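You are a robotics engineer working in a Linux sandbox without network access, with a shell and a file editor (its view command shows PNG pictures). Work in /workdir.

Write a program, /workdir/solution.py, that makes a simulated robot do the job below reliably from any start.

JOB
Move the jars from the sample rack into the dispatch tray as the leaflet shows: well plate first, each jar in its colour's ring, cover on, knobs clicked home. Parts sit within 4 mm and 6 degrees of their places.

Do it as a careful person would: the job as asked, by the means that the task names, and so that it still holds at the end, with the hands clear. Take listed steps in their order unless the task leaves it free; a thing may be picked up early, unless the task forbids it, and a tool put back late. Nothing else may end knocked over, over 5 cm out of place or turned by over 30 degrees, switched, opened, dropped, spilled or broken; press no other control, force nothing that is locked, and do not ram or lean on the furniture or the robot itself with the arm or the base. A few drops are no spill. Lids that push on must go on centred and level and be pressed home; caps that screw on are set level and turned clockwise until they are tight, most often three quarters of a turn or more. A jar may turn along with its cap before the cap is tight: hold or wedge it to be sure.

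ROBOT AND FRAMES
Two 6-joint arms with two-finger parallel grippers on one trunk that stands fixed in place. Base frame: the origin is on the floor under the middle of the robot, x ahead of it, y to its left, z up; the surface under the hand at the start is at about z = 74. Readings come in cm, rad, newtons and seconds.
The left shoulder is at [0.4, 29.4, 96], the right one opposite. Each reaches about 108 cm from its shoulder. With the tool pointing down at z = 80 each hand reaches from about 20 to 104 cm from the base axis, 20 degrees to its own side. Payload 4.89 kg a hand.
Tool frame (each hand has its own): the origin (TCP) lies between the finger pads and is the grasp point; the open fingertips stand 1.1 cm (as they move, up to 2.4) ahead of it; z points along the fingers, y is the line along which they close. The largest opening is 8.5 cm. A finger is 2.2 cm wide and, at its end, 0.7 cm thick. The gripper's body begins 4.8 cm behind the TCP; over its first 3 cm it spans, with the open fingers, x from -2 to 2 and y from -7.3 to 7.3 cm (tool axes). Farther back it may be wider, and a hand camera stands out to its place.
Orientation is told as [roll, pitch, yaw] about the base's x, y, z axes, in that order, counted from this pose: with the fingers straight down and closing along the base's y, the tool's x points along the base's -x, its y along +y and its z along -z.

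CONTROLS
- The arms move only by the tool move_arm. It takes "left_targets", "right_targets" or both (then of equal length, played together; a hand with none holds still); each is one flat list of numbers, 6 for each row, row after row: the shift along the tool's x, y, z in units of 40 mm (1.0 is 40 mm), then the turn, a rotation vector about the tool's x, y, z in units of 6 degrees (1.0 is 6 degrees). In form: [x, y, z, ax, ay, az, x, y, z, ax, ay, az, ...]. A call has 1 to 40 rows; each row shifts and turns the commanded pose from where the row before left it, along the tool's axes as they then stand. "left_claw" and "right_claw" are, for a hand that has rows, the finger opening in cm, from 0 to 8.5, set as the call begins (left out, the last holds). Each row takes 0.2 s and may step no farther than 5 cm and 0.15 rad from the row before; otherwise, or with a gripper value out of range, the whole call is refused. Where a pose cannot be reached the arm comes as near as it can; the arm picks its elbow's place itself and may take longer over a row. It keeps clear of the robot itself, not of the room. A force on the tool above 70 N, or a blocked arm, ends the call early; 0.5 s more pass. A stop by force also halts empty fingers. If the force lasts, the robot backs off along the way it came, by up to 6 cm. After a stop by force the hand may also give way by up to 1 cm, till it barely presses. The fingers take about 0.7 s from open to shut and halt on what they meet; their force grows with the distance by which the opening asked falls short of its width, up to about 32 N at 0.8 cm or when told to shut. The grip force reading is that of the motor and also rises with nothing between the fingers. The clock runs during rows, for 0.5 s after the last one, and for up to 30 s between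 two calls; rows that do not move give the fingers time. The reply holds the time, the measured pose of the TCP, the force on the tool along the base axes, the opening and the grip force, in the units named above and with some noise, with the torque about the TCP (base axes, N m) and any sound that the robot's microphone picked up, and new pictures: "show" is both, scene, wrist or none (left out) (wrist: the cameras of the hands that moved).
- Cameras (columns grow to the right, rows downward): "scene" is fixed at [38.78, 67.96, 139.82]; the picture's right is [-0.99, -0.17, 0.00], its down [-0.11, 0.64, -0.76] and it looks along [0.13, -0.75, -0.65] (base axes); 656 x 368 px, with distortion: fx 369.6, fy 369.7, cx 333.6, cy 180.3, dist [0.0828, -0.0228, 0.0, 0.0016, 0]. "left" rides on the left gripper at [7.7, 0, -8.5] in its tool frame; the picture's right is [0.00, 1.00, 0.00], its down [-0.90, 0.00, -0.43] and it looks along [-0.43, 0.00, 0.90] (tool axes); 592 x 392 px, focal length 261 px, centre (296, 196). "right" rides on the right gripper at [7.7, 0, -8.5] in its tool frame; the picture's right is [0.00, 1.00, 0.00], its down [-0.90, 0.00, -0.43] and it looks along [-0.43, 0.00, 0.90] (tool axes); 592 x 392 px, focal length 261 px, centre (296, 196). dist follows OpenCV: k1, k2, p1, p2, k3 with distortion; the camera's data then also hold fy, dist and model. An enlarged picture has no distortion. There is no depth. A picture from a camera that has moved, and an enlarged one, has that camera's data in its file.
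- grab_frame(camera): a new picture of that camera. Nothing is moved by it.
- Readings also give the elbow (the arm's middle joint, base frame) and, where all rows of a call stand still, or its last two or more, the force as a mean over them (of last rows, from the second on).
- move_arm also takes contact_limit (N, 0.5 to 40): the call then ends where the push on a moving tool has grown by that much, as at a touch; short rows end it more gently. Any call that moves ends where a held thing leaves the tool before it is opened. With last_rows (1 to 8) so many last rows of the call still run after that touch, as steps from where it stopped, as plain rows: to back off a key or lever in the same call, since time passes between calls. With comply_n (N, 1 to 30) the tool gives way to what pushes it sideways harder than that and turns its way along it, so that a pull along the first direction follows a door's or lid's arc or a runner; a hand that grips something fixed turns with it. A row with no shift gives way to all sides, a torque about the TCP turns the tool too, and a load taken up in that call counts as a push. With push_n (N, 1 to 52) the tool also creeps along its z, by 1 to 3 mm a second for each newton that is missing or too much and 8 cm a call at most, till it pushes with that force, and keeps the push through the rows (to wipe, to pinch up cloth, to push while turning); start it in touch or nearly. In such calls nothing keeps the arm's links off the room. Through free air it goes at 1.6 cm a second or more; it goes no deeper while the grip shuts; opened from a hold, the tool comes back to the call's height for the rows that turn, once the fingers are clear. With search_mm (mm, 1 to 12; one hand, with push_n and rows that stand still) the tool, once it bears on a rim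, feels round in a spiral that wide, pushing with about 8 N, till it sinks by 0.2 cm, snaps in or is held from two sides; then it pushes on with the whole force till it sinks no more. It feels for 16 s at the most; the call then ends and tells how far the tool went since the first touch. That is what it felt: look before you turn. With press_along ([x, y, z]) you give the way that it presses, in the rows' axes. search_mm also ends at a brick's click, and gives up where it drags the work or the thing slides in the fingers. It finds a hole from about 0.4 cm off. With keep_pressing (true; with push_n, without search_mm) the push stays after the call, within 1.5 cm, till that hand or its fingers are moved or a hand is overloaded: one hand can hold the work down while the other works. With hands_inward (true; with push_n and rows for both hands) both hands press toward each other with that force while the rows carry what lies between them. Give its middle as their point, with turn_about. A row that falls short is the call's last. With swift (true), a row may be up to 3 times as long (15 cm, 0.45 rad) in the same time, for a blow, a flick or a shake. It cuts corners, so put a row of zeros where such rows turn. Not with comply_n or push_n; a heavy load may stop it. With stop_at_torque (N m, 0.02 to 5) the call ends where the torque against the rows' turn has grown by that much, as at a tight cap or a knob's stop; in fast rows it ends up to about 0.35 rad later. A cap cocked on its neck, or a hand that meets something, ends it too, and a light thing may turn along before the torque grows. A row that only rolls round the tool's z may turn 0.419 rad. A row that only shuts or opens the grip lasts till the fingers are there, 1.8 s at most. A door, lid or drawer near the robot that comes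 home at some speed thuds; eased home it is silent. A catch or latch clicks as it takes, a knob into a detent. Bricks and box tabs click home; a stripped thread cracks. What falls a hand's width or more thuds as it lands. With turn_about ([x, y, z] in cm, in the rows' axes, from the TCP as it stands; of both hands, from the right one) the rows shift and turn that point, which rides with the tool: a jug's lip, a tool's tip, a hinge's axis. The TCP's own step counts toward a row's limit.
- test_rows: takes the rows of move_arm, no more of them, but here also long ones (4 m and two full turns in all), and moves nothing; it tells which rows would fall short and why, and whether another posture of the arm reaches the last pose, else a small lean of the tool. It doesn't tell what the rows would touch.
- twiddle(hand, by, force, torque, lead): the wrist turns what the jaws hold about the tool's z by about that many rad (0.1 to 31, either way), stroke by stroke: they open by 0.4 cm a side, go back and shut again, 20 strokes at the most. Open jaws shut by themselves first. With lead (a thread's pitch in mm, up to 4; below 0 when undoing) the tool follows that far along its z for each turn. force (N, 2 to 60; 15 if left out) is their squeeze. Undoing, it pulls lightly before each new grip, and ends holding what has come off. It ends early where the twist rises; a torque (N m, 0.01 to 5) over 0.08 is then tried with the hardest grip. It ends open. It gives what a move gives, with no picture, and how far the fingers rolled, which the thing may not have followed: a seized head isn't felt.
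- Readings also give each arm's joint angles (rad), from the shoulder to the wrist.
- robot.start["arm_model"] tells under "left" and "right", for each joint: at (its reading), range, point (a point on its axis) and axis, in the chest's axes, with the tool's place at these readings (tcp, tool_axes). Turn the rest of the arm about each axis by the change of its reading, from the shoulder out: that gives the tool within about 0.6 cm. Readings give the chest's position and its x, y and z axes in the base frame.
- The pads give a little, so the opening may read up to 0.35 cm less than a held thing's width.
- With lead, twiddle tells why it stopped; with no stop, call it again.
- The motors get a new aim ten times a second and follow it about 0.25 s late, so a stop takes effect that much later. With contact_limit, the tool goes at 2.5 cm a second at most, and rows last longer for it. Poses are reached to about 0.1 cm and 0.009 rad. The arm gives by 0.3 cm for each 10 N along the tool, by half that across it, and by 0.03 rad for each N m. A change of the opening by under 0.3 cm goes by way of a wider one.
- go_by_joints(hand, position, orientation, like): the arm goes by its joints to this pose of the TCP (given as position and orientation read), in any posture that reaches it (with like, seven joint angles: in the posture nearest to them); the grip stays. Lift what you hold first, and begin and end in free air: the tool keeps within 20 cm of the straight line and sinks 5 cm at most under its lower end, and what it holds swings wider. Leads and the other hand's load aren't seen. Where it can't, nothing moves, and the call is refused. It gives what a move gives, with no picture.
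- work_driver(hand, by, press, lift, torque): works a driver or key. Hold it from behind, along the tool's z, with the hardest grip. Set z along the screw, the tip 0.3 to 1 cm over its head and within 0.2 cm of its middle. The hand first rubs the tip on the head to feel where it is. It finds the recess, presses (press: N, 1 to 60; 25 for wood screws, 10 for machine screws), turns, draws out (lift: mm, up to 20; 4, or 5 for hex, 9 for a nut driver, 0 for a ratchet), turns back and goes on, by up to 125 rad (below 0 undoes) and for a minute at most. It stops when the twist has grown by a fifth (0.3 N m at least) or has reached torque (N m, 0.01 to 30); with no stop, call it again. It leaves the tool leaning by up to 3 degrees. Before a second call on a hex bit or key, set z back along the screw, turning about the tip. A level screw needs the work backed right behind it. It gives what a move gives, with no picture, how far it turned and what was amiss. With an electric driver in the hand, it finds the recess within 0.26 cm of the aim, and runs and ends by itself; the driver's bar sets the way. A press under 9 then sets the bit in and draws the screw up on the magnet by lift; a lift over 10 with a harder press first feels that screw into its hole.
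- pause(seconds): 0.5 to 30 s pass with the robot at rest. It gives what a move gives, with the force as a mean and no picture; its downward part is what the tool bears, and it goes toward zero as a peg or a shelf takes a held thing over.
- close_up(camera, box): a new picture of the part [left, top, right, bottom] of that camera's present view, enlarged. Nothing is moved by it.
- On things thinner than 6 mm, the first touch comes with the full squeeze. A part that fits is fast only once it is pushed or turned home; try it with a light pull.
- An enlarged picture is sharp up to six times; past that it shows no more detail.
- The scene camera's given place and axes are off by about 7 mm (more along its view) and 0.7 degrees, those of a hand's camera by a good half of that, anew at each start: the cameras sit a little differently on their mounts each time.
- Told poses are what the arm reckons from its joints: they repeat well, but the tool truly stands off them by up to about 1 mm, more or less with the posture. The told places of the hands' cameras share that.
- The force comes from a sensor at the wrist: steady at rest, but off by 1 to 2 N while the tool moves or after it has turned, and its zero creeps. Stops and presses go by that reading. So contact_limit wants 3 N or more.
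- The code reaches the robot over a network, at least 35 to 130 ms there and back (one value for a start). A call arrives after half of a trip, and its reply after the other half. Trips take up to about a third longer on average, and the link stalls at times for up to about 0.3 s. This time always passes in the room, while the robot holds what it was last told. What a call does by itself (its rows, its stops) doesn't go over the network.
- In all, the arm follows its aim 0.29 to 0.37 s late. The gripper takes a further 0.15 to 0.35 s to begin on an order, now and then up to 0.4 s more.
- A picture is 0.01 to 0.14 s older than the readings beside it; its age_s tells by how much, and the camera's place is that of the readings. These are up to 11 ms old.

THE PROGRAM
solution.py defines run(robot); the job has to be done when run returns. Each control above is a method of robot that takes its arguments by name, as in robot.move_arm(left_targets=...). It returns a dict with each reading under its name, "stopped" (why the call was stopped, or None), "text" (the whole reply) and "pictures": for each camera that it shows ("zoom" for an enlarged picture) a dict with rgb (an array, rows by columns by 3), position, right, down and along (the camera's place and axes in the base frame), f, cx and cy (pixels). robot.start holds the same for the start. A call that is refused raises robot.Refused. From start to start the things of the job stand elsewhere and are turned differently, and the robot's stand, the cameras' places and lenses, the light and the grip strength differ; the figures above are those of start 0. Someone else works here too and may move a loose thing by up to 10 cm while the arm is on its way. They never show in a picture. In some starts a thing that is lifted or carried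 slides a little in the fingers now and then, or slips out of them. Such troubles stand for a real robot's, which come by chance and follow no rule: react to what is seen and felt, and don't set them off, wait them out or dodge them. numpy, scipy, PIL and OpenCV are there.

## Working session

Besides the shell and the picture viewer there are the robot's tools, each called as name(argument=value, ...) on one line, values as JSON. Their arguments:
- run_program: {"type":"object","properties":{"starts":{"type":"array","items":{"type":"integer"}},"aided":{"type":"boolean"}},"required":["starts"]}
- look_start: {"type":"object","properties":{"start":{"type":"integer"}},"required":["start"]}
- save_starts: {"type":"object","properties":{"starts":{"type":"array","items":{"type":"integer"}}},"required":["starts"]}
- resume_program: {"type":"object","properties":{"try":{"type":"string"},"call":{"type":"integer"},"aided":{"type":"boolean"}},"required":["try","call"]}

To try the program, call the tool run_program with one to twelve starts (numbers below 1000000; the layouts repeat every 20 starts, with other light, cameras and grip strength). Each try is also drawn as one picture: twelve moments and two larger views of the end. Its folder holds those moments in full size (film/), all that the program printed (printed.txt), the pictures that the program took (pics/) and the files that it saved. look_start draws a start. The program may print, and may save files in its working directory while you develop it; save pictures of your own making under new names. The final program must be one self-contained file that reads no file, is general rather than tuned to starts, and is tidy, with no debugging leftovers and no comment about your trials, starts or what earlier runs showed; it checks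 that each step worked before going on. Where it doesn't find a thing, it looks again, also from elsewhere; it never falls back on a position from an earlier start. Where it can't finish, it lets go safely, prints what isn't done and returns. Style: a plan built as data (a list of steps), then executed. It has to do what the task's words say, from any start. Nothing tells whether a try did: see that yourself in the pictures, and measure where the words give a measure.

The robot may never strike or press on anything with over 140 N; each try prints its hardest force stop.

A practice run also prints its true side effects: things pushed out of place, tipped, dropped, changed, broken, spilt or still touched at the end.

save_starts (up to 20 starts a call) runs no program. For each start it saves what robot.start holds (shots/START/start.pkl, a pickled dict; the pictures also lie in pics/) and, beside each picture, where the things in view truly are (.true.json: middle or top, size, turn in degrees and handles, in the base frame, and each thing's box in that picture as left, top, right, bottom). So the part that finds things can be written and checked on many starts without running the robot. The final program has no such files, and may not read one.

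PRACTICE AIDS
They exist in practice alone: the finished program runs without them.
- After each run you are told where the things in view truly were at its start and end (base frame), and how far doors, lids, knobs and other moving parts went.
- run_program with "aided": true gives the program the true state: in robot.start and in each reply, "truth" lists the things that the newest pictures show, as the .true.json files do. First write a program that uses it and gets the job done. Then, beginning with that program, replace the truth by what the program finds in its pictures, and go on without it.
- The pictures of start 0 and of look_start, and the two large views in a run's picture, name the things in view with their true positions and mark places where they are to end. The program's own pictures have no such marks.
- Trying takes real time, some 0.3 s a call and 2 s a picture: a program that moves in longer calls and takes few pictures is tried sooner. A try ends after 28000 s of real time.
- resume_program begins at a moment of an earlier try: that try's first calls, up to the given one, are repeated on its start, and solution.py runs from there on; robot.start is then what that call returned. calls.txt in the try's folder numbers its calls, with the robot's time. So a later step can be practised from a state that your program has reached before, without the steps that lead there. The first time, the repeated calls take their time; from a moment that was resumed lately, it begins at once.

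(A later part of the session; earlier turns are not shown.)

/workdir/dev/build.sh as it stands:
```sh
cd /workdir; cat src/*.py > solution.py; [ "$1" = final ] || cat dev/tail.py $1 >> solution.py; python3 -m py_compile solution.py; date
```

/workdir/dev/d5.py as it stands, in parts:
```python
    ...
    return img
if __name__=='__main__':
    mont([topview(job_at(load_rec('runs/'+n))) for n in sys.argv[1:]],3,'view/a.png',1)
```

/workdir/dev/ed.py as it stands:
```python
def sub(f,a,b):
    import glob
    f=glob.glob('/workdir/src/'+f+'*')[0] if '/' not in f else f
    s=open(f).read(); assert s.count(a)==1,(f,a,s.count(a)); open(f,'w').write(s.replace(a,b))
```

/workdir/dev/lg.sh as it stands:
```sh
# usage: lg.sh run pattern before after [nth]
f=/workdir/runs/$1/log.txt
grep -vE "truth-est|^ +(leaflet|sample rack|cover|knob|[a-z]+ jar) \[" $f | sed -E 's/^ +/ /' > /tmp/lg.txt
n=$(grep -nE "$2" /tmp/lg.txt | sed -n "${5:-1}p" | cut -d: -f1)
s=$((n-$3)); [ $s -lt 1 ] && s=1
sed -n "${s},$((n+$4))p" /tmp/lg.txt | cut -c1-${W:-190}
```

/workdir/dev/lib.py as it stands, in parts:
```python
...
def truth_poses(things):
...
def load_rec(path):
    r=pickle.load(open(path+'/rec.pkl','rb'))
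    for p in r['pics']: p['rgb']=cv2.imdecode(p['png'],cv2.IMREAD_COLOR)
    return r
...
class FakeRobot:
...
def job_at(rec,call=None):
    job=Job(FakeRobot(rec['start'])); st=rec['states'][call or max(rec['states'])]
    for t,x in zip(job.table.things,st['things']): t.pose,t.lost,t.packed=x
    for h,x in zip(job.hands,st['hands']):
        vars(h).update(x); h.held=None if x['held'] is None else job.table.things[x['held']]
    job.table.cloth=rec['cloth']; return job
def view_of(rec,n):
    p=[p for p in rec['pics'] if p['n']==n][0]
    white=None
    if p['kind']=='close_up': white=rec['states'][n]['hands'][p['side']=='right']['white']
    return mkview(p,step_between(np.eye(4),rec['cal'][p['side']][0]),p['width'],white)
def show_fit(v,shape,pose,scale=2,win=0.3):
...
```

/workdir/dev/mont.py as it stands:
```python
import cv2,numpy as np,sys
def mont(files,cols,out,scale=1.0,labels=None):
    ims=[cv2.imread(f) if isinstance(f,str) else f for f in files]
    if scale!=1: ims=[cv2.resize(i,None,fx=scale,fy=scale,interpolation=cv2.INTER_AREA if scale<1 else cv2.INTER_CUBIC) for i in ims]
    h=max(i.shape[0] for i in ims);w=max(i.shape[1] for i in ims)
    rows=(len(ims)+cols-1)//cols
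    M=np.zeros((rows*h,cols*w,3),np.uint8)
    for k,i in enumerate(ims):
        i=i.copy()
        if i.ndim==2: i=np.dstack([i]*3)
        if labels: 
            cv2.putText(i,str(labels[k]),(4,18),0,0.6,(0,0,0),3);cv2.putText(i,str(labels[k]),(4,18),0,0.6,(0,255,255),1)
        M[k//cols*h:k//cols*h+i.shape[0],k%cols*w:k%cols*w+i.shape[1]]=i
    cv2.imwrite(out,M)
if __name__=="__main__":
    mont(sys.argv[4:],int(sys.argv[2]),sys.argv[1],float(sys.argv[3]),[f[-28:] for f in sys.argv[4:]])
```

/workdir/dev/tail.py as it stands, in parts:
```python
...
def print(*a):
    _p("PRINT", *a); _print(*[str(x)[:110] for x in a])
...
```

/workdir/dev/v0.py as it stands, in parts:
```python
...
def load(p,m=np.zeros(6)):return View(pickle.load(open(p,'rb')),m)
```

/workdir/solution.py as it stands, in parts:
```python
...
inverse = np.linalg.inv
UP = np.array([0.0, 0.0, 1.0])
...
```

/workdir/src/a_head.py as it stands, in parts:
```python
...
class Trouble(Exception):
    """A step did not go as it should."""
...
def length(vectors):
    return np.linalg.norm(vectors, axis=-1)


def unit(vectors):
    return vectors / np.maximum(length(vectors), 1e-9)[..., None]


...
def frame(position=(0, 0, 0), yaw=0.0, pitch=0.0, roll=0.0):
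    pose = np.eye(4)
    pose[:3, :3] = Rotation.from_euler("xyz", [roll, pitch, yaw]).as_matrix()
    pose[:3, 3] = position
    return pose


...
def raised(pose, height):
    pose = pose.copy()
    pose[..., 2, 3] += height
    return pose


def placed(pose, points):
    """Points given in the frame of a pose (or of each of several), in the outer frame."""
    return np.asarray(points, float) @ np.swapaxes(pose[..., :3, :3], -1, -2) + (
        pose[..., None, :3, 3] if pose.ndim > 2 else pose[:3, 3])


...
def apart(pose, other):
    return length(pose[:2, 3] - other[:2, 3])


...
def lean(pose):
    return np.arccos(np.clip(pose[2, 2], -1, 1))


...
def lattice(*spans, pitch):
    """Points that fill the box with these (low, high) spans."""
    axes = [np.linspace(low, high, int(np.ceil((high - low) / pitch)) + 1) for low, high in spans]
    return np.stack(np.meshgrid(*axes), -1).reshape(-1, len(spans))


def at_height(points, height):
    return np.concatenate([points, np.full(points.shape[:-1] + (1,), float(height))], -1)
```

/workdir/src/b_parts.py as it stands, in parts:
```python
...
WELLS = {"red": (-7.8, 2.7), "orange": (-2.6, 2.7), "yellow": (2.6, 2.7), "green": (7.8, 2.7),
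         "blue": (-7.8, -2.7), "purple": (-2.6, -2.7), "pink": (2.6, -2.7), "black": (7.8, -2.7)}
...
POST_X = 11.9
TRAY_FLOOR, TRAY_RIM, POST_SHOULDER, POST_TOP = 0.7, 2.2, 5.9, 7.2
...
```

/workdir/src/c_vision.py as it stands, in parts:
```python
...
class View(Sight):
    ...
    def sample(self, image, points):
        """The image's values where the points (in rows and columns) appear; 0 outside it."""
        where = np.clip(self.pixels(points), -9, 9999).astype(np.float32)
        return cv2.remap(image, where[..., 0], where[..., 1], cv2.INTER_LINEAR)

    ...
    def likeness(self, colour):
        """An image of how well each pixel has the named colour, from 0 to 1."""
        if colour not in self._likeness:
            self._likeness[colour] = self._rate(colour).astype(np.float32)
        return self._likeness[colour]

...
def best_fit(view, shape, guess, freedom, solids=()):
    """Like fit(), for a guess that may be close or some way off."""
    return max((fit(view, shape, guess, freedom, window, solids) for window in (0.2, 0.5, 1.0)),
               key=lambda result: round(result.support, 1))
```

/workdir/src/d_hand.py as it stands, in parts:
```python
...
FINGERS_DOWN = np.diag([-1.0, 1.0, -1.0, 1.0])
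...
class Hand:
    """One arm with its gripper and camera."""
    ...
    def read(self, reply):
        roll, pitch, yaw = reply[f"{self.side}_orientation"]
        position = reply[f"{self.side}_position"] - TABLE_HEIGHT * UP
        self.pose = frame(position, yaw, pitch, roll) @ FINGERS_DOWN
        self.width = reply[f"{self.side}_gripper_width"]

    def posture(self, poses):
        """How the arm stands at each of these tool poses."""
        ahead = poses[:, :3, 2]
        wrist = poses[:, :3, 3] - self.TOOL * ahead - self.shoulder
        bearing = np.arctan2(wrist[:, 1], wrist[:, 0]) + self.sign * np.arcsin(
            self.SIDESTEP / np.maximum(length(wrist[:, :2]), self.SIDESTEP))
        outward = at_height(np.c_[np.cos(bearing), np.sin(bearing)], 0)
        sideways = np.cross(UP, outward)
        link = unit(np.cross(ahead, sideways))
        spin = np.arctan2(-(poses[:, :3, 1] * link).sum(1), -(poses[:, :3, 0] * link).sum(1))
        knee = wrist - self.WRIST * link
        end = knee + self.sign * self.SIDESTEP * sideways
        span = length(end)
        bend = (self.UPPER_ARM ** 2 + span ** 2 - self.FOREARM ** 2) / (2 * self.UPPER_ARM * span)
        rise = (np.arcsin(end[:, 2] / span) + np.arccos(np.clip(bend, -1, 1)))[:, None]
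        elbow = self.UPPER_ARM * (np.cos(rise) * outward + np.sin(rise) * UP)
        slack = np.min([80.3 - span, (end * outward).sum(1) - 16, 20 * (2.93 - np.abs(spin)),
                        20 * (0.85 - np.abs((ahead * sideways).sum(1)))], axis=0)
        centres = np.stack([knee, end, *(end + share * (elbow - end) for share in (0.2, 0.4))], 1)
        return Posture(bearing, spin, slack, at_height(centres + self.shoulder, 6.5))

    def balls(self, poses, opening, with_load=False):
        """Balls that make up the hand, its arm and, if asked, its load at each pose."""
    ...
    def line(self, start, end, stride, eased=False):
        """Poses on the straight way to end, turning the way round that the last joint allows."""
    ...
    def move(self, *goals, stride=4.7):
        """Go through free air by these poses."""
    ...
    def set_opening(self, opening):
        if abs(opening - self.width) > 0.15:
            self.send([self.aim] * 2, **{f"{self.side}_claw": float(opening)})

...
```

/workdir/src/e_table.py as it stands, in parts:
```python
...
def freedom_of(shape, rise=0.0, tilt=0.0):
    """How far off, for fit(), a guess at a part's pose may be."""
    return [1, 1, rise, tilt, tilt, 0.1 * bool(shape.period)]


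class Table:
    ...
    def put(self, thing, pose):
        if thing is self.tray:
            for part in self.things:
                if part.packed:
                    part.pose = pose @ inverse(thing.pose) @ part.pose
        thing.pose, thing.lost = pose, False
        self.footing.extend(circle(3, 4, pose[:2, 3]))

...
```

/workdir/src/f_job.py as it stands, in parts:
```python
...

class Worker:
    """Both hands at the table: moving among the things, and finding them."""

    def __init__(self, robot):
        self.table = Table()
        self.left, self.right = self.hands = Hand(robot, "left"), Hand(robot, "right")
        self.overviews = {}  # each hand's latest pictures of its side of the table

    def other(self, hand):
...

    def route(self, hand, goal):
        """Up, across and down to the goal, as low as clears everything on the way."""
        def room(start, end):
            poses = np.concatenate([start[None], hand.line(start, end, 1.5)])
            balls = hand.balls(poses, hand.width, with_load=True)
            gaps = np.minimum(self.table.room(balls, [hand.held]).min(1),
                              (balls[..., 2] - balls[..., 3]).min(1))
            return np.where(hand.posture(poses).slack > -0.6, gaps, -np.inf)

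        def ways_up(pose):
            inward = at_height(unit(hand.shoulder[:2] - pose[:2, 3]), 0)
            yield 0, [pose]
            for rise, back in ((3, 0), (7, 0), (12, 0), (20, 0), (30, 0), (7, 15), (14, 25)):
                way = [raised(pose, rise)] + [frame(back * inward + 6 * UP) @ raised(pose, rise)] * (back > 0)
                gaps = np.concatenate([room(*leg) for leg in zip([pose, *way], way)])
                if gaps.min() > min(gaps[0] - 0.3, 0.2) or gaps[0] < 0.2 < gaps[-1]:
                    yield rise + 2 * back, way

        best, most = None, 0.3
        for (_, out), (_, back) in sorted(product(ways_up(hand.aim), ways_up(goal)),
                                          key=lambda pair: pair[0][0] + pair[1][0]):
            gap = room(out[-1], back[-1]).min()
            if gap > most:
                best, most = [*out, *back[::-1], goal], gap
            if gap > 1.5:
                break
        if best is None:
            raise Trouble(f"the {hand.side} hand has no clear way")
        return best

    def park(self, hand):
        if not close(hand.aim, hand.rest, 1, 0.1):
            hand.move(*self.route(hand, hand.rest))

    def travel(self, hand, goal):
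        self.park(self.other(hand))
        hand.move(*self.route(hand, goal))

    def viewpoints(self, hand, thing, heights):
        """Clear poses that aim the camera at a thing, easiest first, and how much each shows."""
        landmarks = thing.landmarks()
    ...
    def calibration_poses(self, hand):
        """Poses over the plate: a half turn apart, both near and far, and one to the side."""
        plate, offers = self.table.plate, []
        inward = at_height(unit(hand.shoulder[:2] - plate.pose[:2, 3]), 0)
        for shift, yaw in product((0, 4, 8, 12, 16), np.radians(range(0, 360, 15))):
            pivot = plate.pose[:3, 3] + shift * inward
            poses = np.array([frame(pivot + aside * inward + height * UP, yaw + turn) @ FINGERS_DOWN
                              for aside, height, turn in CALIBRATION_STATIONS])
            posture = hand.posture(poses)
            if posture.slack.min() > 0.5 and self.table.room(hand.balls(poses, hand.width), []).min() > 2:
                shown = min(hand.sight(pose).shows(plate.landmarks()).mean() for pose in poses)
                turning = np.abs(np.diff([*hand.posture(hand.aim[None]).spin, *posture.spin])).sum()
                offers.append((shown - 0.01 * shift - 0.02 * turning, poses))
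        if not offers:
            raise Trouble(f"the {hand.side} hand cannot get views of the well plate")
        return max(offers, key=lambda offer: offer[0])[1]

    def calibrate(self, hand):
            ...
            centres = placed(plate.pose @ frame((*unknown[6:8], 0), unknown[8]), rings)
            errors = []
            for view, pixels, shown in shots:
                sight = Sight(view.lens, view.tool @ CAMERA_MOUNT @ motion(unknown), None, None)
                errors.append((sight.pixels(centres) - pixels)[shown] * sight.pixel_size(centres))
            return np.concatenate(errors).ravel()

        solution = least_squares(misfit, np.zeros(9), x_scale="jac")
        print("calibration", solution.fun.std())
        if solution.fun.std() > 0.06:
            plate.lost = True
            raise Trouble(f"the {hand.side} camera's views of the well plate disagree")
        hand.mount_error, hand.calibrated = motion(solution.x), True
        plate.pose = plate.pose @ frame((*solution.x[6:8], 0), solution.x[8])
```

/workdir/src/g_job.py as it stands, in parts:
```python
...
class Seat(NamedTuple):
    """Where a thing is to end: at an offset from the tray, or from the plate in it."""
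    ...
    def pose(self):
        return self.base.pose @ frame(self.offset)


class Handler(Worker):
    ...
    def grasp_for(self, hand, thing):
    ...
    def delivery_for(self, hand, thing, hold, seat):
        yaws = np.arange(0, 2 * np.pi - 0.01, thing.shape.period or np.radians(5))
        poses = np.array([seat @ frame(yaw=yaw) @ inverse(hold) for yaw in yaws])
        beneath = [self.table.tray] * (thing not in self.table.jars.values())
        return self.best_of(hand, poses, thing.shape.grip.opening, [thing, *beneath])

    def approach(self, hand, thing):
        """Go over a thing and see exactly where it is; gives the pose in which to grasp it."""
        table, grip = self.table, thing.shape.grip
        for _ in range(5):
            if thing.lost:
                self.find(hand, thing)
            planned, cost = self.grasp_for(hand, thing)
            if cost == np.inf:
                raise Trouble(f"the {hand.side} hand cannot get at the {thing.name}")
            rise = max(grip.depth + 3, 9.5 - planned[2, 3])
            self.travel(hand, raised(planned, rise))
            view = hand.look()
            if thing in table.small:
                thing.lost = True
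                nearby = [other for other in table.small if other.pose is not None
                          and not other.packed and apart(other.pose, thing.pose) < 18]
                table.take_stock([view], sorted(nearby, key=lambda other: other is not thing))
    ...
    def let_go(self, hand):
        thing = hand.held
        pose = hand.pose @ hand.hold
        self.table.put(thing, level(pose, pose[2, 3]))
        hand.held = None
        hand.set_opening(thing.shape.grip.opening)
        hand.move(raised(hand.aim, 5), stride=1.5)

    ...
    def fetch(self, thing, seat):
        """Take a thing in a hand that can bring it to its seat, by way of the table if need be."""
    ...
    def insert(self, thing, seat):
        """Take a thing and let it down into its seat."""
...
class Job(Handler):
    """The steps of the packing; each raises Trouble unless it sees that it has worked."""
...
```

```bash
cd /workdir && cat > dev/t2.py <<'EOF'
"""offline planning check with true places, no vision"""
from lib import *
from multiprocessing import Pool
def send(s,poses,**o):
    s.pose=s.aim=poses[-1]; s.robot.t+=0.2*len(poses)+0.8
    sl=s.posture(np.array(poses)).slack.min(); s.robot.slack=min(s.robot.slack,sl)
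    if s.side+'_claw' in o: s.width=o[s.side+'_claw']
    return dict(stopped=None,text='')
Hand.send=send
def world(i):
    s=pickle.load(open(f'/workdir/shots/{i}/start.pkl','rb')); r=FakeRobot(s); r.t=0; r.slack=9
    job=Job(r); T=job.table
    th=sum((json.load(open(f'/workdir/shots/{i}/pics/000_{c}.true.json'))['things'] for c in ('scene','left','right')),[])
    tr=truth_poses(th)
    for k,t in dict(tray=T.tray,plate=T.plate,cover=T.cover,rack=T.rack,leaflet=T.leaflet,**T.jars).items():
        if k in tr: T.put(t,tr[k][0])
    ks=[]
    for p in tr.get('knob',[]):
        if all(apart(p,q)>1 for q in ks): ks.append(p)
    for k,p in zip(T.knobs,ks): T.put(k,p)
    c=[t for t in th if 'shirt' in t['name']][0]
    pts=lattice((-12,12),(-12,12),(0.5,14),pitch=1.1); pts=pts[length(pts/[12,12,14])<1]
    T.cloth=pts+[*c['centre'][:2],0]
    for h in job.hands: h.calibrated=True; h.aim=h.pose=h.rest
    return job
def pick(s,hand,thing):
    g=thing.shape.grip; hand.set_opening(g.opening)
    p,c=s.grasp_for(hand,thing)
    if c==np.inf: raise Trouble('cannot get at')
    s.travel(hand,raised(p,max(g.depth+3,9.5-p[2,3]))); hand.move(p)
    room=s.table.room(hand.balls(p[None],g.opening),[thing]).min()
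    hand.width=g.width; hand.held,hand.hold=thing,inverse(p)@thing.pose; hand.move(raised(p,2.5))
    s.note+=' %s t%.0f c%.1f r%.1f'%(hand.side[0],180-np.degrees(lean(p)),c,room)
Job.pick=pick
def one(i):
    job=world(i); T=job.table; out=[]; t0=time.process_time()
    todo=[(T.plate,Seat(T.tray,(0,0,.7),6.5))]+[(T.jars[c],Seat(T.plate,(*WELLS[c],0),1.4)) for c in WELLS]+[(T.cover,Seat(T.tray,(0,0,5.9),1.3))]+[(k,Seat(T.tray,(e*POST_X,0,6.3),1)) for k,e in zip(T.knobs,(-1,1))]
    for thing,seat in todo:
        job.note=''
        try:
            if thing.lost: raise Trouble('unseen')
            h=job.fetch(thing,seat); g,c=job.delivery_for(h,thing,h.hold,seat.pose)
            job.travel(h,raised(g,POST_TOP+2-seat.pose[2,3])); h.move(g); job.let_go(h)
            if c>1.5 or len(job.note)>18 or ' t0 c0' not in job.note: out.append('%s:%s d%.1f'%(thing.name.split()[0],job.note,c))
        except Trouble as e:
            if str(e)!='unseen': out.append('%s:%s FAIL %s'%(thing.name,job.note,e))
            for h in job.hands: h.held=None; h.aim=h.pose=h.rest
        T.put(thing,seat.pose); thing.packed=True
    return '%d t%.0f cpu%.0f slack %.1f | '%(i,job.left.robot.t,time.process_time()-t0,job.left.robot.slack)+' | '.join(out)
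if __name__=='__main__':
    for l in Pool(4).map(one,range(int(sys.argv[1]),int(sys.argv[2]))): print(l)
EOF
nproc; time python3 dev/t2.py 0 20
```

```text
2
0 t243 cpu13 slack 1.2 | orange: r t0 c1.3 r1.0 d0.6 | yellow: r t0 c1.2 r0.9 d0.6 | purple: l t0 c0.2 r1.8 d2.0 | pink: r t0 c0.0 r4.1 d1.9 | black: l t0 c0.0 r7.0 d2.0 | knob: r t0 c0.1 r3.2 d1.7 | knob: r t0 c0.0 r15.0 d1.6
1 t231 cpu13 slack 2.7 | green: r t10 c0.4 r2.7 d1.1 | purple: r t20 c0.7 r8.0 d3.1 | pink: l t0 c0.1 r3.4 d1.9 | black: l t0 c0.1 r3.2 d2.0 | knob: l t0 c0.0 r7.0 d1.7 | knob: l t0 c0.0 r10.0 d1.7
2 t222 cpu12 slack 1.8 | green: r t38 c1.5 r2.4 d2.6 | blue jar: FAIL the right hand has no clear way | purple: r t0 c0.2 r1.8 d1.9 | pink: r t0 c0.2 r1.8 d1.9 | black: r t10 c0.3 r3.8 d2.5 | cover: l t0 c0.1 r9.9 d1.5 | knob: l t0 c0.2 r2.3 d1.7 | knob: l t0 c0.0 r8.4 d1.5
3 t212 cpu15 slack 3.0 | purple: l t0 c0.1 r3.7 d1.9 | pink: l t0 c0.1 r2.3 d1.9 | black: l t0 c0.1 r3.1 d1.9 | knob: l t0 c0.0 r5.4 d1.7 | knob: l t0 c0.0 r4.1 d1.7
4 t216 cpu13 slack 2.4 | purple: r t0 c0.2 r1.8 d1.9 | pink: r t0 c0.2 r1.8 d1.9 | black: l t0 c0.1 r3.4 d1.9 | knob: l t0 c0.1 r2.5 d1.7 | knob: l t0 c0.0 r5.6 d1.7
5 t195 cpu14 slack 4.0 | purple jar: FAIL the right hand has no clear way | pink: l t0 c0.2 r1.8 d1.9 | black: r t0 c0.1 r3.2 d2.0 | knob: r t0 c0.1 r4.9 d1.7 | knob: r t0 c0.1 r3.5 d1.6
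6 t216 cpu13 slack 3.5 | purple: l t0 c0.2 r1.8 d1.9 | pink: r t0 c0.1 r3.5 d2.0 | black: r t0 c0.1 r6.5 d2.0 | knob: r t0 c0.1 r4.0 d1.7 | knob: r t0 c0.1 r3.7 d1.7
7 t225 cpu15 slack 1.3 | purple: l t0 c0.1 r3.3 d1.9 | pink: r t0 c0.1 r2.8 d2.0 | black: r t0 c0.2 r1.9 d1.9 | knob: r t0 c0.1 r2.6 d1.7 | knob: r t0 c0.0 r6.6 d1.7
8 t213 cpu13 slack 3.2 | yellow: l t0 c1.3 r0.9 d0.6 | purple: r t0 c0.2 r1.8 d2.0 | pink: r t0 c0.0 r4.4 d1.9 | black: l t0 c0.2 r1.8 d1.9 | knob: l t0 c0.0 r11.9 d1.7 | knob: l t0 c0.0 r5.2 d1.7
9 t242 cpu12 slack 0.0 | red: r t20 c0.7 r3.5 d1.2 | purple: l t0 c0.1 r3.8 d1.9 | pink: l t0 c0.0 r7.7 d1.9 | black: r t0 c0.1 r2.2 d2.0 | knob: r t0 c0.0 r5.1 d1.7 | knob: r t0 c0.2 r2.7 d1.6
10 t213 cpu13 slack 3.6 | purple: r t0 c0.1 r2.4 d1.9 | pink: r t0 c0.2 r1.8 d1.9 | black: l t0 c0.2 r1.8 d1.9 | knob: l t0 c0.1 r2.8 d1.7 | knob: l t0 c0.0 r4.6 d1.7
11 t202 cpu13 slack 4.3 | purple: r t0 c0.3 r2.8 d2.0 | pink: r t0 c0.1 r6.2 d1.9 | black: r t0 c0.1 r4.7 d1.9 | knob: r t0 c0.0 r13.7 d1.7 | knob: r t0 c0.0 r4.8 d1.7
12 t214 cpu10 slack 2.5 | blue: l t10 c0.6 r1.7 d1.3 | purple: l t0 c0.1 r5.0 d2.0 | pink: l t0 c0.1 r3.4 d1.9 | black: r t20 c0.7 r4.7 d3.5 | knob: l t0 c0.2 r2.4 d1.7 | knob: l t0 c0.2 r3.8 d1.7
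13 t235 cpu11 slack 1.4 | yellow: r t20 c0.7 r8.0 d1.3 | purple: r t0 c0.2 r1.8 d2.0 | pink: r t0 c0.4 r2.0 d2.0 | black: r t0 c0.1 r3.7 d1.9 | knob: l t0 c0.0 r10.9 d1.7 | knob: l t0 c0.1 r3.8 d1.7
14 t217 cpu12 slack 0.0 | purple: l t0 c0.2 r1.8 d1.9 | pink: l t0 c0.0 r7.8 d1.9 | black: l t0 c0.0 r5.0 d1.9 | knob: l t0 c0.0 r9.0 d1.7 | knob: l t0 c0.1 r3.4 d1.7
15 t226 cpu13 slack 0.9 | yellow: r t10 c0.5 r3.9 d1.0 | purple: l t0 c0.0 r4.1 d1.9 | pink: l t0 c0.2 r1.8 d1.9 | black: l t0 c0.0 r5.2 d1.9 | knob: l t0 c0.4 r1.8 d1.7 | knob: l t0 c0.0 r4.3 d1.7
16 t226 cpu14 slack 1.8 | purple: l t0 c0.0 r6.2 d1.9 | pink: l t0 c0.2 r1.8 d1.9 | black: r t10 c0.5 r2.5 d2.6 | knob: r t0 c0.1 r2.6 d1.7 | knob: r t0 c0.1 r8.4 d1.7
17 t214 cpu15 slack -0.4 | purple: l t0 c0.0 r4.5 d1.9 | pink: l t0 c0.2 r1.8 d1.9 | black: l t0 c0.2 r1.8 d1.9 | knob: l t0 c0.0 r5.1 d1.7 | knob: l t0 c0.0 r4.4 d1.7
18 t227 cpu12 slack 2.2 | purple: l t0 c0.1 r3.3 d1.9 | pink: r t0 c0.0 r7.3 d1.9 | black: l t0 c0.2 r1.8 d1.9 | knob: l t0 c0.1 r2.8 d1.7 | knob: l t0 c0.1 r3.6 d1.7
19 t211 cpu13 slack 3.2 | purple: l t0 c0.2 r1.8 d1.9 | pink: l t0 c0.0 r3.4 d1.9 | black: l t0 c0.0 r3.6 d1.9 | knob: l t0 c0.1 r3.1 d1.7 | knob: l t0 c0.0 r5.6 d1.7
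real	2m12.363s
user	4m15.140s
sys	0m3.377s
```

```bash
cd /workdir && cat > /tmp/d.py <<'EOF'
import sys; sys.path.insert(0,'/workdir/dev')
from t2 import *
import traceback
old=Job.route
def route(s,hand,goal):
    try: return old(s,hand,goal)
    except Trouble:
        print([f.name for f in traceback.extract_stack()][-5:],hand.side,hand.held and hand.held.name)
        for P in (hand.aim,goal):
            print(P[:3,3],Rotation.from_matrix((P@FINGERS_DOWN)[:3,:3]).as_euler('xyz',degrees=True))
            ps=np.array([raised(P,r) for r in (0,3,7,12,20,30)]); po=hand.posture(ps); b=hand.balls(ps,hand.width,True)
            print('  slack',po.slack,'spin',po.spin[0],'room',s.table.room(b,[hand.held]).min(1))
        for r in (0,12,20):
            ps=hand.line(raised(hand.aim,r),raised(goal,r),8); print(hand.posture(ps).slack.round(1),hand.posture(ps).spin.round(2))
        raise
Job.route=route
print(one(2)[:50]);print(one(5)[:50])
EOF
python3 /tmp/d.py
```

```text
['fetch', 'pick', 'travel', 'park', 'route'] right None
[44.459 18.384 10.707] [ -0. -38. -13.]
  slack [5.348 5.348 5.348 5.348 5.348 5.348] spin -1.1618261241760999 room [ 2.783  5.689  9.277 13.937 21.704 31.575]
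[ 36. -56.  34.] [0. 0. 0.]
  slack [4.322 4.322 4.322 4.322 4.322 4.322] spin 0.8495791214149135 room [48.619 50.338 52.807 56.139 61.937 69.796]
[ 6.8  8.4 10.1 12.   7.6  3.   0.1 -0.7  0.9  4.3] [-1.07 -0.96 -0.82 -0.66 -0.45 -0.19  0.1   0.4   0.66  0.85]
[ 6.8  8.4 10.1 12.   7.6  3.   0.1 -0.7  0.9  4.3] [-1.07 -0.96 -0.82 -0.66 -0.45 -0.19  0.1   0.4   0.66  0.85]
[ 6.8  8.4 10.1 12.   7.6  3.   0.1 -0.7  0.9  4.3] [-1.07 -0.96 -0.82 -0.66 -0.45 -0.19  0.1   0.4   0.66  0.85]
2 t222 cpu10 slack 1.8 | green: r t38 c1.5 r2.4 d2
['one', 'fetch', 'pick', 'travel', 'route'] right None
[ 36. -56.  34.] [0. 0. 0.]
  slack [4.303 4.303 4.303 4.303 4.303 4.303] spin 0.8493911466970958 room [50.839 52.486 54.859 58.075 63.698 71.364]
[29.5   -8.2    9.917] [ 0.  0. 83.]
  slack [12.985 12.985 12.985 12.985 12.985 12.985] spin 0.8137283458231909 room [ 2.79   5.697  9.659 14.639 22.626 32.618]
[ 0.8 -1.2 -1.4  0.3  3.5  7.9 13. ] [0.91 0.92 0.88 0.83 0.79 0.78 0.81]
[ 0.8 -1.2 -1.4  0.3  3.5  7.9 13. ] [0.91 0.92 0.88 0.83 0.79 0.78 0.81]
[ 0.8 -1.2 -1.4  0.3  3.5  7.9 13. ] [0.91 0.92 0.88 0.83 0.79 0.78 0.81]
5 t195 cpu11 slack 4.0 | purple jar: FAIL the righ
```

```bash
cd /workdir && cat > /tmp/e1.py <<'EOF'
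import sys; sys.path.insert(0,'dev')
from ed import sub
s=open('src/f_job.py').read()
a=s.index('    def route('); b=s.index('    def park(')
s=s[:a]+'''    def route(self, hand, goal):
        """Up, across and down to the goal, as low as clears everything on the way."""
        def along(way):
            return np.concatenate([way[:1], *(hand.line(*leg, 1.5) for leg in zip(way, way[1:]))])

        def room(way):
            poses = along(way)
            balls = hand.balls(poses, hand.width, with_load=True)
            gaps = np.minimum(self.table.room(balls, [hand.held]).min(1), headroom(balls))
            return np.where(hand.posture(poses).slack > -0.6, gaps, -np.inf)

        def ways_up(pose):
            yield 0, [pose]
            for rise, back in ((3, 0), (7, 0), (12, 0), (20, 0), (30, 0), (7, 15), (14, 25)):
                way = [pose, raised(pose, rise)]
                if back:
                    way.append(frame(back * hand.inward(pose) + 6 * UP) @ way[-1])
                gaps = room(way)
                if gaps.min() > min(gaps[0] - 0.3, 0.2) or gaps[0] < 0.2 < gaps[-1]:
                    yield rise + 2 * back, way[1:]

        def across(start, end):
            poses = along([start, end])
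            if hand.posture(poses).slack.min() > 0:
                return []
            middle = poses[len(poses) // 2]
            return [frame(-8 * hand.inward(middle)) @ middle]  # round the shoulder

        best, most = None, 0.3
        for (_, out), (_, back) in sorted(product(ways_up(hand.aim), ways_up(goal)),
                                          key=lambda pair: pair[0][0] + pair[1][0]):
            bend = across(out[-1], back[-1])
            gap = room([out[-1], *bend, back[-1]]).min()
            if gap > most:
                best, most = [*out, *bend, *back[::-1], goal], gap
            if gap > 1.5:
                break
        if best is None:
            raise Trouble(f"the {hand.side} hand has no clear way")
        return best

'''+s[b:]
open('src/f_job.py','w').write(s)
sub('f_','''class Worker:''','''def headroom(balls):
    """For each pose's balls, their height over the table."""
    return (balls[..., 2] - balls[..., 3]).min(1)


class Worker:''')
sub('f_','''        inward = at_height(unit(hand.shoulder[:2] - plate.pose[:2, 3]), 0)
''','''        inward = hand.inward(plate.pose)
''')
sub('f_','''        print("calibration", solution.fun.std())
''','')
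sub('d_','''    def posture(self, poses):''','''    def inward(self, pose):
        """The level direction from a place to the shoulder."""
        return at_height(unit(self.shoulder[:2] - pose[:2, 3]), 0)

    def posture(self, poses):''')
EOF
python3 /tmp/e1.py; python3 /tmp/d.py; bash dev/build.sh
```

```text
2 t252 cpu12 slack 1.8 | green: r t38 c1.5 r2.4 d2
5 t204 cpu14 slack 2.9 | purple: r t0 c0.0 r7.7 d1
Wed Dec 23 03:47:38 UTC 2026
```

run_program(starts=[1,2,7,9,12,20], aided=true)

```text
start 1: the program ran to its end; ended at 240 s after 102 calls; force stops 0; side effects: none; picture: runs/016_start1/film.png
truly, at the start (base frame, cm): dispatch tray middle [63.3, 23.2, 77.6], turned -87.0 degrees; well plate middle [65.8, 47.7, 74.7], turned 5.0 degrees; red powder jar middle [49.1, 27.5, 76.6], turned 174.0 degrees; orange powder jar middle [56.1, -8.5, 76.6], turned -38.0 degrees; yellow powder jar middle [79.8, 2.8, 77.0], turned 1.0 degrees; green powder jar middle [86.8, 2.0, 76.6], turned -131.0 degrees; blue powder jar middle [76.0, -9.1, 76.6], turned 58.0 degrees; purple powder jar middle [94.2, -6.1, 76.6], turned -21.0 degrees; pink powder jar middle [50.7, 14.6, 76.6], turned 95.0 degrees; black powder jar middle [42.8, 5.2, 76.6], turned -61.0 degrees; jar cover middle [77.5, 23.0, 75.3], turned -90.0 degrees; press knob middle [48.3, 4.6, 74.9], turned -75.0 degrees; press knob middle [47.3, -9.4, 74.9], turned -142.0 degrees; teal t-shirt middle [66.9, -23.6, 78.6], its own corners (two of the hem, then the upper outer ends) [[76.7, -27.9, 74.2], [73.5, -26.0, 74.1], [76.5, -19.6, 77.1], [76.5, -21.1, 74.4]], the middle of its top edge [61.0, -21.5, 81.9], 12% lying open; sample rack middle [71.5, 0.0, 74.8], turned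 0.0 degrees
truly, at the end (base frame, cm): dispatch tray middle [63.3, 23.2, 77.6], turned -87.0 degrees; well plate middle [63.4, 23.2, 75.4], turned -87.0 degrees; red powder jar middle [65.9, 31.2, 77.3], turned 176.0 degrees; orange powder jar middle [56.1, -8.5, 76.6], turned -38.0 degrees; yellow powder jar middle [79.8, 2.8, 77.0], turned 1.0 degrees; blue powder jar middle [76.0, -9.1, 76.6], turned 58.0 degrees; purple powder jar middle [94.2, -6.1, 76.6], turned -21.0 degrees; pink powder jar middle [50.7, 14.6, 76.6], turned 95.0 degrees; black powder jar middle [42.8, 5.2, 76.6], turned -61.0 degrees; jar cover middle [77.5, 23.0, 75.3], turned -90.0 degrees; press knob middle [48.3, 4.6, 74.9], turned -75.0 degrees; press knob middle [47.3, -9.4, 74.9], turned -142.0 degrees
While trying to set the orange jar into its ring: the orange jar is no longer between the fingers.
While trying to set the orange jar into its ring: the orange jar is no longer between the fingers.
While trying to set the orange jar into its ring: the orange jar is no longer between the fingers.
Not done: set the orange jar into its ring; set the yellow jar into its ring; set the green jar into its ring;
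cpu 63 s, 43 pictures

start 2: the program ran to its end; ended at 353 s after 156 calls; force stops 0; side effects: none; picture: runs/016_start2/film.png
truly, at the start (base frame, cm): dispatch tray middle [52.7, 20.6, 77.6], turned 177.0 degrees; well plate middle [76.9, 38.6, 74.7], turned 3.0 degrees; red powder jar middle [63.2, -13.8, 76.6], turned -33.0 degrees; orange powder jar middle [74.1, 11.0, 76.6], turned -41.0 degrees; yellow powder jar middle [84.8, -7.2, 77.0], turned 1.0 degrees; green powder jar middle [103.3, -13.3, 76.6], turned 141.0 degrees; blue powder jar middle [47.7, -11.9, 76.6], turned 156.0 degrees; purple powder jar middle [79.3, -7.2, 77.0], turned -22.0 degrees; pink powder jar middle [73.8, -12.7, 77.0], turned -137.0 degrees; black powder jar middle [92.4, -14.4, 76.6], turned 136.0 degrees; jar cover middle [83.9, 12.9, 75.3], turned -87.0 degrees; press knob middle [63.9, 10.0, 74.9], turned -91.0 degrees; press knob middle [54.2, -7.2, 74.9], turned 48.0 degrees; teal t-shirt middle [71.9, -33.6, 78.6], its own corners (two of the hem, then the upper outer ends) [[81.7, -37.9, 74.2], [78.5, -36.0, 74.1], [81.5, -29.6, 77.1], [81.5, -31.1, 74.4]], the middle of its top edge [66.0, -31.5, 81.9], 12% lying open; sample rack middle [76.5, -10.0, 74.8], turned 0.0 degrees
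truly, at the end (base frame, cm): dispatch tray middle [52.7, 20.6, 77.6], turned 177.0 degrees; well plate middle [52.8, 20.6, 75.4], turned 177.0 degrees; red powder jar middle [60.3, 17.4, 77.3], turned 44.0 degrees; orange powder jar middle [55.4, 17.7, 77.3], turned -54.0 degrees; yellow powder jar middle [50.0, 18.0, 77.3], turned 3.0 degrees; green powder jar middle [44.8, 18.4, 77.3], turned 88.0 degrees; blue powder jar middle [47.7, -11.9, 76.6], turned 156.0 degrees; purple powder jar middle [79.2, -7.3, 77.0], turned -22.0 degrees; pink powder jar middle [73.7, -12.8, 77.0], turned -137.0 degrees; black powder jar middle [92.4, -14.4, 76.6], turned 136.0 degrees; jar cover middle [83.9, 12.9, 75.3], turned -87.0 degrees; press knob middle [63.9, 10.0, 74.9], turned -91.0 degrees; press knob middle [54.2, -7.2, 74.9], turned 48.0 degrees
While trying to set the blue jar into its ring: the blue jar is no longer between the fingers.
While trying to set the blue jar into its ring: the blue jar is no longer between the fingers.
While trying to set the blue jar into its ring: the blue jar is no longer between the fingers.
Not done: set the blue jar into its ring; set the purple jar into its ring; set the pink jar into its ring; se
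cpu 70 s, 64 pictures

start 7: the program ran to its end; ended at 151 s after 48 calls; force stops 0; side effects: none; picture: runs/016_start7/film.png
truly, at the start (base frame, cm): dispatch tray middle [45.6, 12.9, 77.6], turned -10.0 degrees; well plate middle [44.7, 31.6, 74.7], turned 171.0 degrees; red powder jar middle [56.0, 0.2, 76.6], turned -24.0 degrees; orange powder jar middle [63.8, -13.4, 77.0], turned -112.0 degrees; yellow powder jar middle [75.3, -21.2, 76.6], turned -105.0 degrees; green powder jar middle [52.8, -13.8, 77.0], turned -158.0 degrees; blue powder jar middle [69.3, -13.2, 77.0], turned -89.0 degrees; purple powder jar middle [45.9, -21.3, 76.6], turned -14.0 degrees; pink powder jar middle [79.3, -14.4, 76.6], turned 104.0 degrees; black powder jar middle [47.3, -7.6, 76.6], turned -77.0 degrees; jar cover middle [67.5, 13.0, 75.3], turned -90.0 degrees; press knob middle [49.3, -1.3, 74.9], turned 53.0 degrees; press knob middle [25.8, -0.1, 74.9], turned 46.0 degrees; teal t-shirt middle [56.9, -33.6, 78.6], its own corners (two of the hem, then the upper outer ends) [[66.7, -37.9, 74.2], [63.5, -36.0, 74.1], [66.5, -29.6, 77.1], [66.5, -31.1, 74.4]], the middle of its top edge [51.0, -31.5, 81.9], 12% lying open; sample rack middle [60.9, -10.7, 74.8], turned 2.0 degrees; leaflet middle [84.6, 13.0, 87.3], turned -92.0 degrees
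truly, at the end (base frame, cm): dispatch tray middle [45.6, 12.9, 77.6], turned -10.0 degrees; well plate middle [44.7, 31.6, 74.7], turned 171.0 degrees; red powder jar middle [56.0, 0.2, 76.6], turned -24.0 degrees; orange powder jar middle [63.8, -13.4, 77.0], turned -112.0 degrees; yellow powder jar middle [75.3, -21.2, 76.6], turned -105.0 degrees; green powder jar middle [52.8, -13.8, 77.0], turned -158.0 degrees; blue powder jar middle [69.3, -13.2, 77.0], turned -89.0 degrees; purple powder jar middle [45.9, -21.3, 76.6], turned -14.0 degrees; pink powder jar middle [79.3, -14.4, 76.6], turned 104.0 degrees; black powder jar middle [47.3, -7.6, 76.6], turned -77.0 degrees; jar cover middle [67.5, 13.0, 75.3], turned -90.0 degrees; press knob middle [49.3, -1.3, 74.9], turned 53.0 degrees; press knob middle [25.8, -0.1, 74.9], turned 46.0 degrees; teal t-shirt middle [56.9, -33.6, 78.6], its own corners (two of the hem, then the upper outer ends) [[66.7, -37.9, 74.2], [63.5, -36.0, 74.1], [66.5, -29.6, 77.1], [66.5, -31.1, 74.4]], the middle of its top edge [51.0, -31.5, 81.9], 12% lying open
While trying to find the tray and the well plate: the left hand cannot get views of the well plate.
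While trying to find the tray and the well plate: the left hand cannot get views of the well plate.
While trying to find the tray and the well plate: the left hand cannot get views of the well plate.
Not done: find the tray and the well plate; set the well plate into the tray; find the jars and the knobs; set
cpu 76 s, 20 pictures

start 9: the program ran to its end; ended at 118 s after 38 calls; force stops 0; side effects: none; picture: runs/016_start9/film.png
truly, at the start (base frame, cm): dispatch tray middle [41.3, 13.5, 77.6], turned -179.0 degrees; well plate middle [45.1, 37.6, 74.7], turned 17.0 degrees; red powder jar middle [93.8, -7.6, 76.6], turned 3.0 degrees; orange powder jar middle [49.4, -10.6, 76.6], turned -90.0 degrees; yellow powder jar middle [74.8, -2.2, 77.0], turned 1.0 degrees; green powder jar middle [52.2, -2.3, 76.6], turned 11.0 degrees; blue powder jar middle [79.5, -16.1, 76.6], turned -143.0 degrees; purple powder jar middle [62.1, 13.7, 76.6], turned 88.0 degrees; pink powder jar middle [35.3, -13.1, 76.6], turned 161.0 degrees; black powder jar middle [42.4, -1.4, 76.6], turned 6.0 degrees; jar cover middle [72.2, 18.7, 75.3], turned -85.0 degrees; press knob middle [36.5, 0.1, 74.9], turned -97.0 degrees; press knob middle [56.4, 24.7, 74.9], turned 35.0 degrees; teal t-shirt middle [61.9, -28.6, 78.6], its own corners (two of the hem, then the upper outer ends) [[71.7, -32.9, 74.2], [68.5, -31.0, 74.1], [71.5, -24.6, 77.1], [71.5, -26.1, 74.4]], the middle of its top edge [56.0, -26.5, 81.9], 12% lying open; sample rack middle [66.5, -5.0, 74.8], turned 0.0 degrees; leaflet middle [92.0, 20.2, 87.3], turned -89.0 degrees
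truly, at the end (base frame, cm): dispatch tray middle [41.3, 13.5, 77.6], turned -179.0 degrees; well plate middle [45.1, 37.6, 74.7], turned 17.0 degrees; red powder jar middle [93.8, -7.6, 76.6], turned 3.0 degrees; orange powder jar middle [49.4, -10.6, 76.6], turned -90.0 degrees; yellow powder jar middle [74.8, -2.2, 77.0], turned 1.0 degrees; green powder jar middle [52.2, -2.3, 76.6], turned 11.0 degrees; blue powder jar middle [79.5, -16.1, 76.6], turned -143.0 degrees; purple powder jar middle [62.1, 13.7, 76.6], turned 88.0 degrees; pink powder jar middle [35.3, -13.1, 76.6], turned 161.0 degrees; black powder jar middle [42.4, -1.4, 76.6], turned 6.0 degrees; jar cover middle [72.2, 18.7, 75.3], turned -85.0 degrees; press knob middle [36.5, 0.1, 74.9], turned -97.0 degrees; press knob middle [56.4, 24.7, 74.9], turned 35.0 degrees
While trying to find the tray and the well plate: the left hand cannot get views of the well plate.
While trying to find the tray and the well plate: the left hand cannot get views of the well plate.
While trying to find the tray and the well plate: the left hand cannot get views of the well plate.
Not done: find the tray and the well plate; set the well plate into the tray; find the jars and the knobs; set
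cpu 56 s, 15 pictures

start 12: the program ran to its end; ended at 259 s after 115 calls; force stops 0; side effects: none; picture: runs/016_start12/film.png
truly, at the start (base frame, cm): dispatch tray middle [68.6, 23.9, 77.6], turned -91.0 degrees; well plate middle [73.3, 46.3, 74.7], turned 2.0 degrees; red powder jar middle [53.8, 27.4, 76.6], turned 58.0 degrees; orange powder jar middle [46.7, -0.1, 76.6], turned -25.0 degrees; yellow powder jar middle [85.0, 4.4, 77.0], turned 4.0 degrees; green powder jar middle [53.3, -1.9, 76.6], turned 77.0 degrees; blue powder jar middle [85.3, -1.1, 77.0], turned -88.0 degrees; purple powder jar middle [50.2, 17.0, 76.6], turned 92.0 degrees; pink powder jar middle [61.6, -0.8, 76.6], turned 119.0 degrees; black powder jar middle [94.7, -8.6, 76.6], turned 169.0 degrees; jar cover middle [82.5, 22.3, 75.3], turned -90.0 degrees; press knob middle [71.2, -9.1, 74.9], turned -161.0 degrees; press knob middle [56.0, 10.9, 74.9], turned -7.0 degrees; teal t-shirt middle [71.9, -23.6, 78.6], its own corners (two of the hem, then the upper outer ends) [[81.7, -27.9, 74.2], [78.5, -26.0, 74.1], [81.5, -19.6, 77.1], [81.5, -21.1, 74.4]], the middle of its top edge [66.0, -21.5, 81.9], 12% lying open; sample rack middle [76.9, 1.1, 74.8], turned 3.0 degrees
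truly, at the end (base frame, cm): dispatch tray middle [68.5, 24.0, 77.6], turned -91.0 degrees; well plate middle [68.5, 24.0, 75.4], turned -91.0 degrees; red powder jar middle [71.3, 31.9, 77.3], turned 61.0 degrees; orange powder jar middle [46.3, 0.9, 76.6], turned -49.0 degrees; yellow powder jar middle [85.0, 4.4, 77.0], turned 4.0 degrees; green powder jar middle [53.3, -1.9, 76.6], turned 77.0 degrees; blue powder jar middle [85.3, -1.1, 77.0], turned -88.0 degrees; purple powder jar middle [50.2, 17.0, 76.6], turned 92.0 degrees; pink powder jar middle [61.6, -0.8, 76.6], turned 119.0 degrees; black powder jar middle [94.7, -8.6, 76.6], turned 169.0 degrees; jar cover middle [82.5, 22.3, 75.3], turned -90.0 degrees; press knob middle [71.2, -9.1, 74.9], turned -161.0 degrees; press knob middle [56.0, 10.9, 74.9], turned -7.0 degrees
While trying to set the well plate into the tray: the well plate has left the fingers.
While trying to set the orange jar into its ring: the orange jar is no longer between the fingers.
While trying to set the orange jar into its ring: the orange jar is no longer between the fingers.
While trying to set the orange jar into its ring: the orange jar is no longer between the fingers.
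Not done: set the orange jar into its ring; set the yellow jar into its ring; set the green jar into its ring;
cpu 63 s, 47 pictures

start 20: the program ran to its end; ended at 512 s after 240 calls; force stops 0; side effects: none; picture: runs/016_start20/film.png
truly, at the start (base frame, cm): dispatch tray middle [43.9, 3.9, 77.6], turned 126.0 degrees; well plate middle [54.2, 27.4, 74.7], turned 1.0 degrees; red powder jar middle [83.5, -29.1, 76.6], turned -131.0 degrees; orange powder jar middle [63.8, -23.4, 77.0], turned -120.0 degrees; yellow powder jar middle [69.8, -18.5, 77.0], turned -5.0 degrees; green powder jar middle [52.8, -22.3, 77.0], turned -166.0 degrees; blue powder jar middle [69.2, -24.0, 77.0], turned -97.0 degrees; purple powder jar middle [64.3, -17.9, 77.0], turned -28.0 degrees; pink powder jar middle [79.9, -18.8, 76.6], turned -42.0 degrees; black powder jar middle [37.7, -31.8, 76.6], turned -91.0 degrees; jar cover middle [66.5, 2.3, 75.3], turned -86.0 degrees; press knob middle [77.1, -30.7, 74.9], turned 59.0 degrees; press knob middle [29.3, -18.5, 74.9], turned 54.0 degrees; teal t-shirt middle [56.9, -43.6, 78.6], its own corners (two of the hem, then the upper outer ends) [[66.7, -47.9, 74.2], [63.5, -46.0, 74.1], [66.6, -39.6, 77.1], [66.5, -41.0, 74.4]], the middle of its top edge [51.0, -41.4, 81.9], 12% lying open; leaflet middle [85.7, 10.0, 87.3], turned -89.0 degrees; sample rack middle [61.3, -20.4, 74.8], turned -6.0 degrees
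truly, at the end (base frame, cm): dispatch tray middle [44.1, 4.3, 77.6], turned 126.0 degrees; well plate middle [44.1, 4.4, 75.4], turned 126.0 degrees; black powder jar middle [37.7, -31.8, 76.6], turned -91.0 degrees; jar cover middle [66.5, 2.3, 75.3], turned -86.0 degrees; press knob middle [29.3, -18.5, 74.9], turned 54.0 degrees; teal t-shirt middle [56.9, -43.6, 78.6], its own corners (two of the hem, then the upper outer ends) [[66.7, -47.9, 74.2], [63.5, -46.0, 74.1], [66.6, -39.6, 77.1], [66.5, -41.0, 74.4]], the middle of its top edge [51.0, -41.4, 81.9], 12% lying open
While trying to set the orange jar into its ring: the orange jar is no longer between the fingers.
While trying to set the purple jar into its ring: the purple jar did not go home.
While trying to set the black jar into its ring: the black jar is no longer between the fingers.
While trying to set the black jar into its ring: the black jar is no longer between the fingers.
While trying to set the black jar into its ring: the black jar is no longer between the fingers.
Not done: set the black jar into its ring; put the cover on; click the first knob home; click the second knob 
cpu 85 s, 95 pictures
```

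```bash
cd /workdir; for r in 016_start1 016_start2 016_start20; do bash dev/lg.sh $r "no longer between" 7 0; echo; done; cat > /tmp/d.py <<'EOF'
import sys; sys.path.insert(0,'/workdir/dev')
from lib import *
ims=[]
for run in ('016_start1','016_start2','016_start12','016_start20'):
  rec=load_rec('runs/'+run)
  ps=[p for p in rec['pics'] if p['by'][-3:-1]==['pick','close_view'] and p['kind']=='close_up']
  p=ps[-1]; v=view_of(rec,p['n']); job=job_at(rec,p['n']-1)
  t=min(job.table.small,key=lambda t:apart(t.pose,v.tool))
  r=best_fit(v,t.shape,t.pose,freedom_of(t.shape))
  print(run,t.name,r.support,[round(float(v.sample(v.likeness(q.colour),placed(r.pose,at_height(q.points,q.height))[None]).mean()),2) for q in t.shape.patches])
  ims.append(show_fit(v,t.shape,r.pose,scale=1)[0][:,100:492])
cv2.imwrite('view/a.png',np.hstack(ims))
EOF
python3 /tmp/d.py
```

```text
 < take_stock  -> (orange jar,knob)
 bestfit view#82 Fit([56.20 -8.52 -0.09 | r0.0 p0.0 y-0.0] sup 1.00 shown 1.00 doubt 0.045) moved [ 0.    -0.041 -0.086  0.     0.    -0.   ]
 < grasp_for (left,orange jar) -> ([56.20 -8.52 5.03 | r-0.0 p0.0 y-95.0],0.17)
 #83 t206.7 left 4  [56.17, -8.53, 81.82] [-0.002, 0.002, -1.656] F [0.2, -2.0, 0.5] w 4.99 0.0  
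 < approach  -> [56.20 -8.52 5.03 | r-0.0 p0.0 y-95.0]
 #84 t209.0 left 8 {'contact_limit': 5} [56.17, -8.54, 79.05] [0.0, 0.0, -1.656] F [0.0, 1.0, 0.2] w 4.99 0.1  
 bestfit view#85 Fit([56.18 -8.56 -0.09 | r-0.0 p0.0 y-0.0] sup 1.00 shown 1.00 doubt 0.017) moved [-0.015 -0.038  0.    -0.     0.    -0.   ]
 ! pick the orange jar is no longer between the fingers

 < take_stock  -> (blue jar,knob)
 bestfit view#136 Fit([47.58 -11.84 -0.09 | r0.0 p0.0 y0.0] sup 1.00 shown 1.00 doubt 0.046) moved [ 0.003 -0.052 -0.089  0.     0.    -0.   ]
 < grasp_for (left,blue jar) -> ([47.58 -11.84 5.03 | r-0.0 p0.0 y-90.0],0.04)
 #137 t321.2 left 4  [47.57, -11.88, 81.84] [0.005, -0.004, -1.571] F [-0.7, 1.1, -0.8] w 5.04 0.1  
 < approach  -> [47.58 -11.84 5.03 | r-0.0 p0.0 y-90.0]
 #138 t323.6 left 8 {'contact_limit': 5} [47.56, -11.86, 78.99] [0.005, -0.004, -1.571] F [0.0, -0.2, 0.0] w 5.04 0.2  
 bestfit view#139 Fit([47.57 -11.86 -0.09 | r-0.0 p0.0 y0.0] sup 1.00 shown 1.00 doubt 0.017) moved [-0.002 -0.012  0.    -0.     0.     0.   ]
 ! pick the blue jar is no longer between the fingers

 < take_stock  -> (orange jar,yellow jar,blue jar,purple jar,knob)
 bestfit view#83 Fit([63.79 -23.53 0.32 | r-0.0 p0.0 y-0.0] sup 1.00 shown 1.00 doubt 0.046) moved [ 0.147  0.114  0.319 -0.     0.    -0.   ]
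 < grasp_for (left,orange jar) -> ([63.79 -23.53 5.44 | r-0.0 p-0.0 y-140.0],1.25)
 #84 t207.8 left 4  [63.82, -23.47, 82.08] [-0.004, 0.002, -2.442] F [2.3, 2.3, 7.4] w 5.03 0.0  
 < approach  -> [63.79 -23.53 5.44 | r-0.0 p-0.0 y-140.0]
 #85 t210.1 left 8 {'contact_limit': 5} [63.81, -23.46, 79.34] [-0.004, 0.002, -2.442] F [0.2, 0.1, -0.7] w 5.03 0.0  
 bestfit view#86 Fit([63.77 -23.53 0.32 | r-0.0 p0.0 y-0.0] sup 1.00 shown 1.00 doubt 0.017) moved [-0.021 -0.003  0.    -0.     0.     0.   ]
 ! pick the orange jar is no longer between the fingers

016_start1 orange jar 1.0 [0.98, 1.0, 0.2]
016_start2 blue jar 1.0 [0.91, 1.0, 0.01]
016_start12 orange jar 1.0 [0.82, 1.0, 0.16]
016_start20 black jar 1.0 [1.0, 0.88, 0.28]
```

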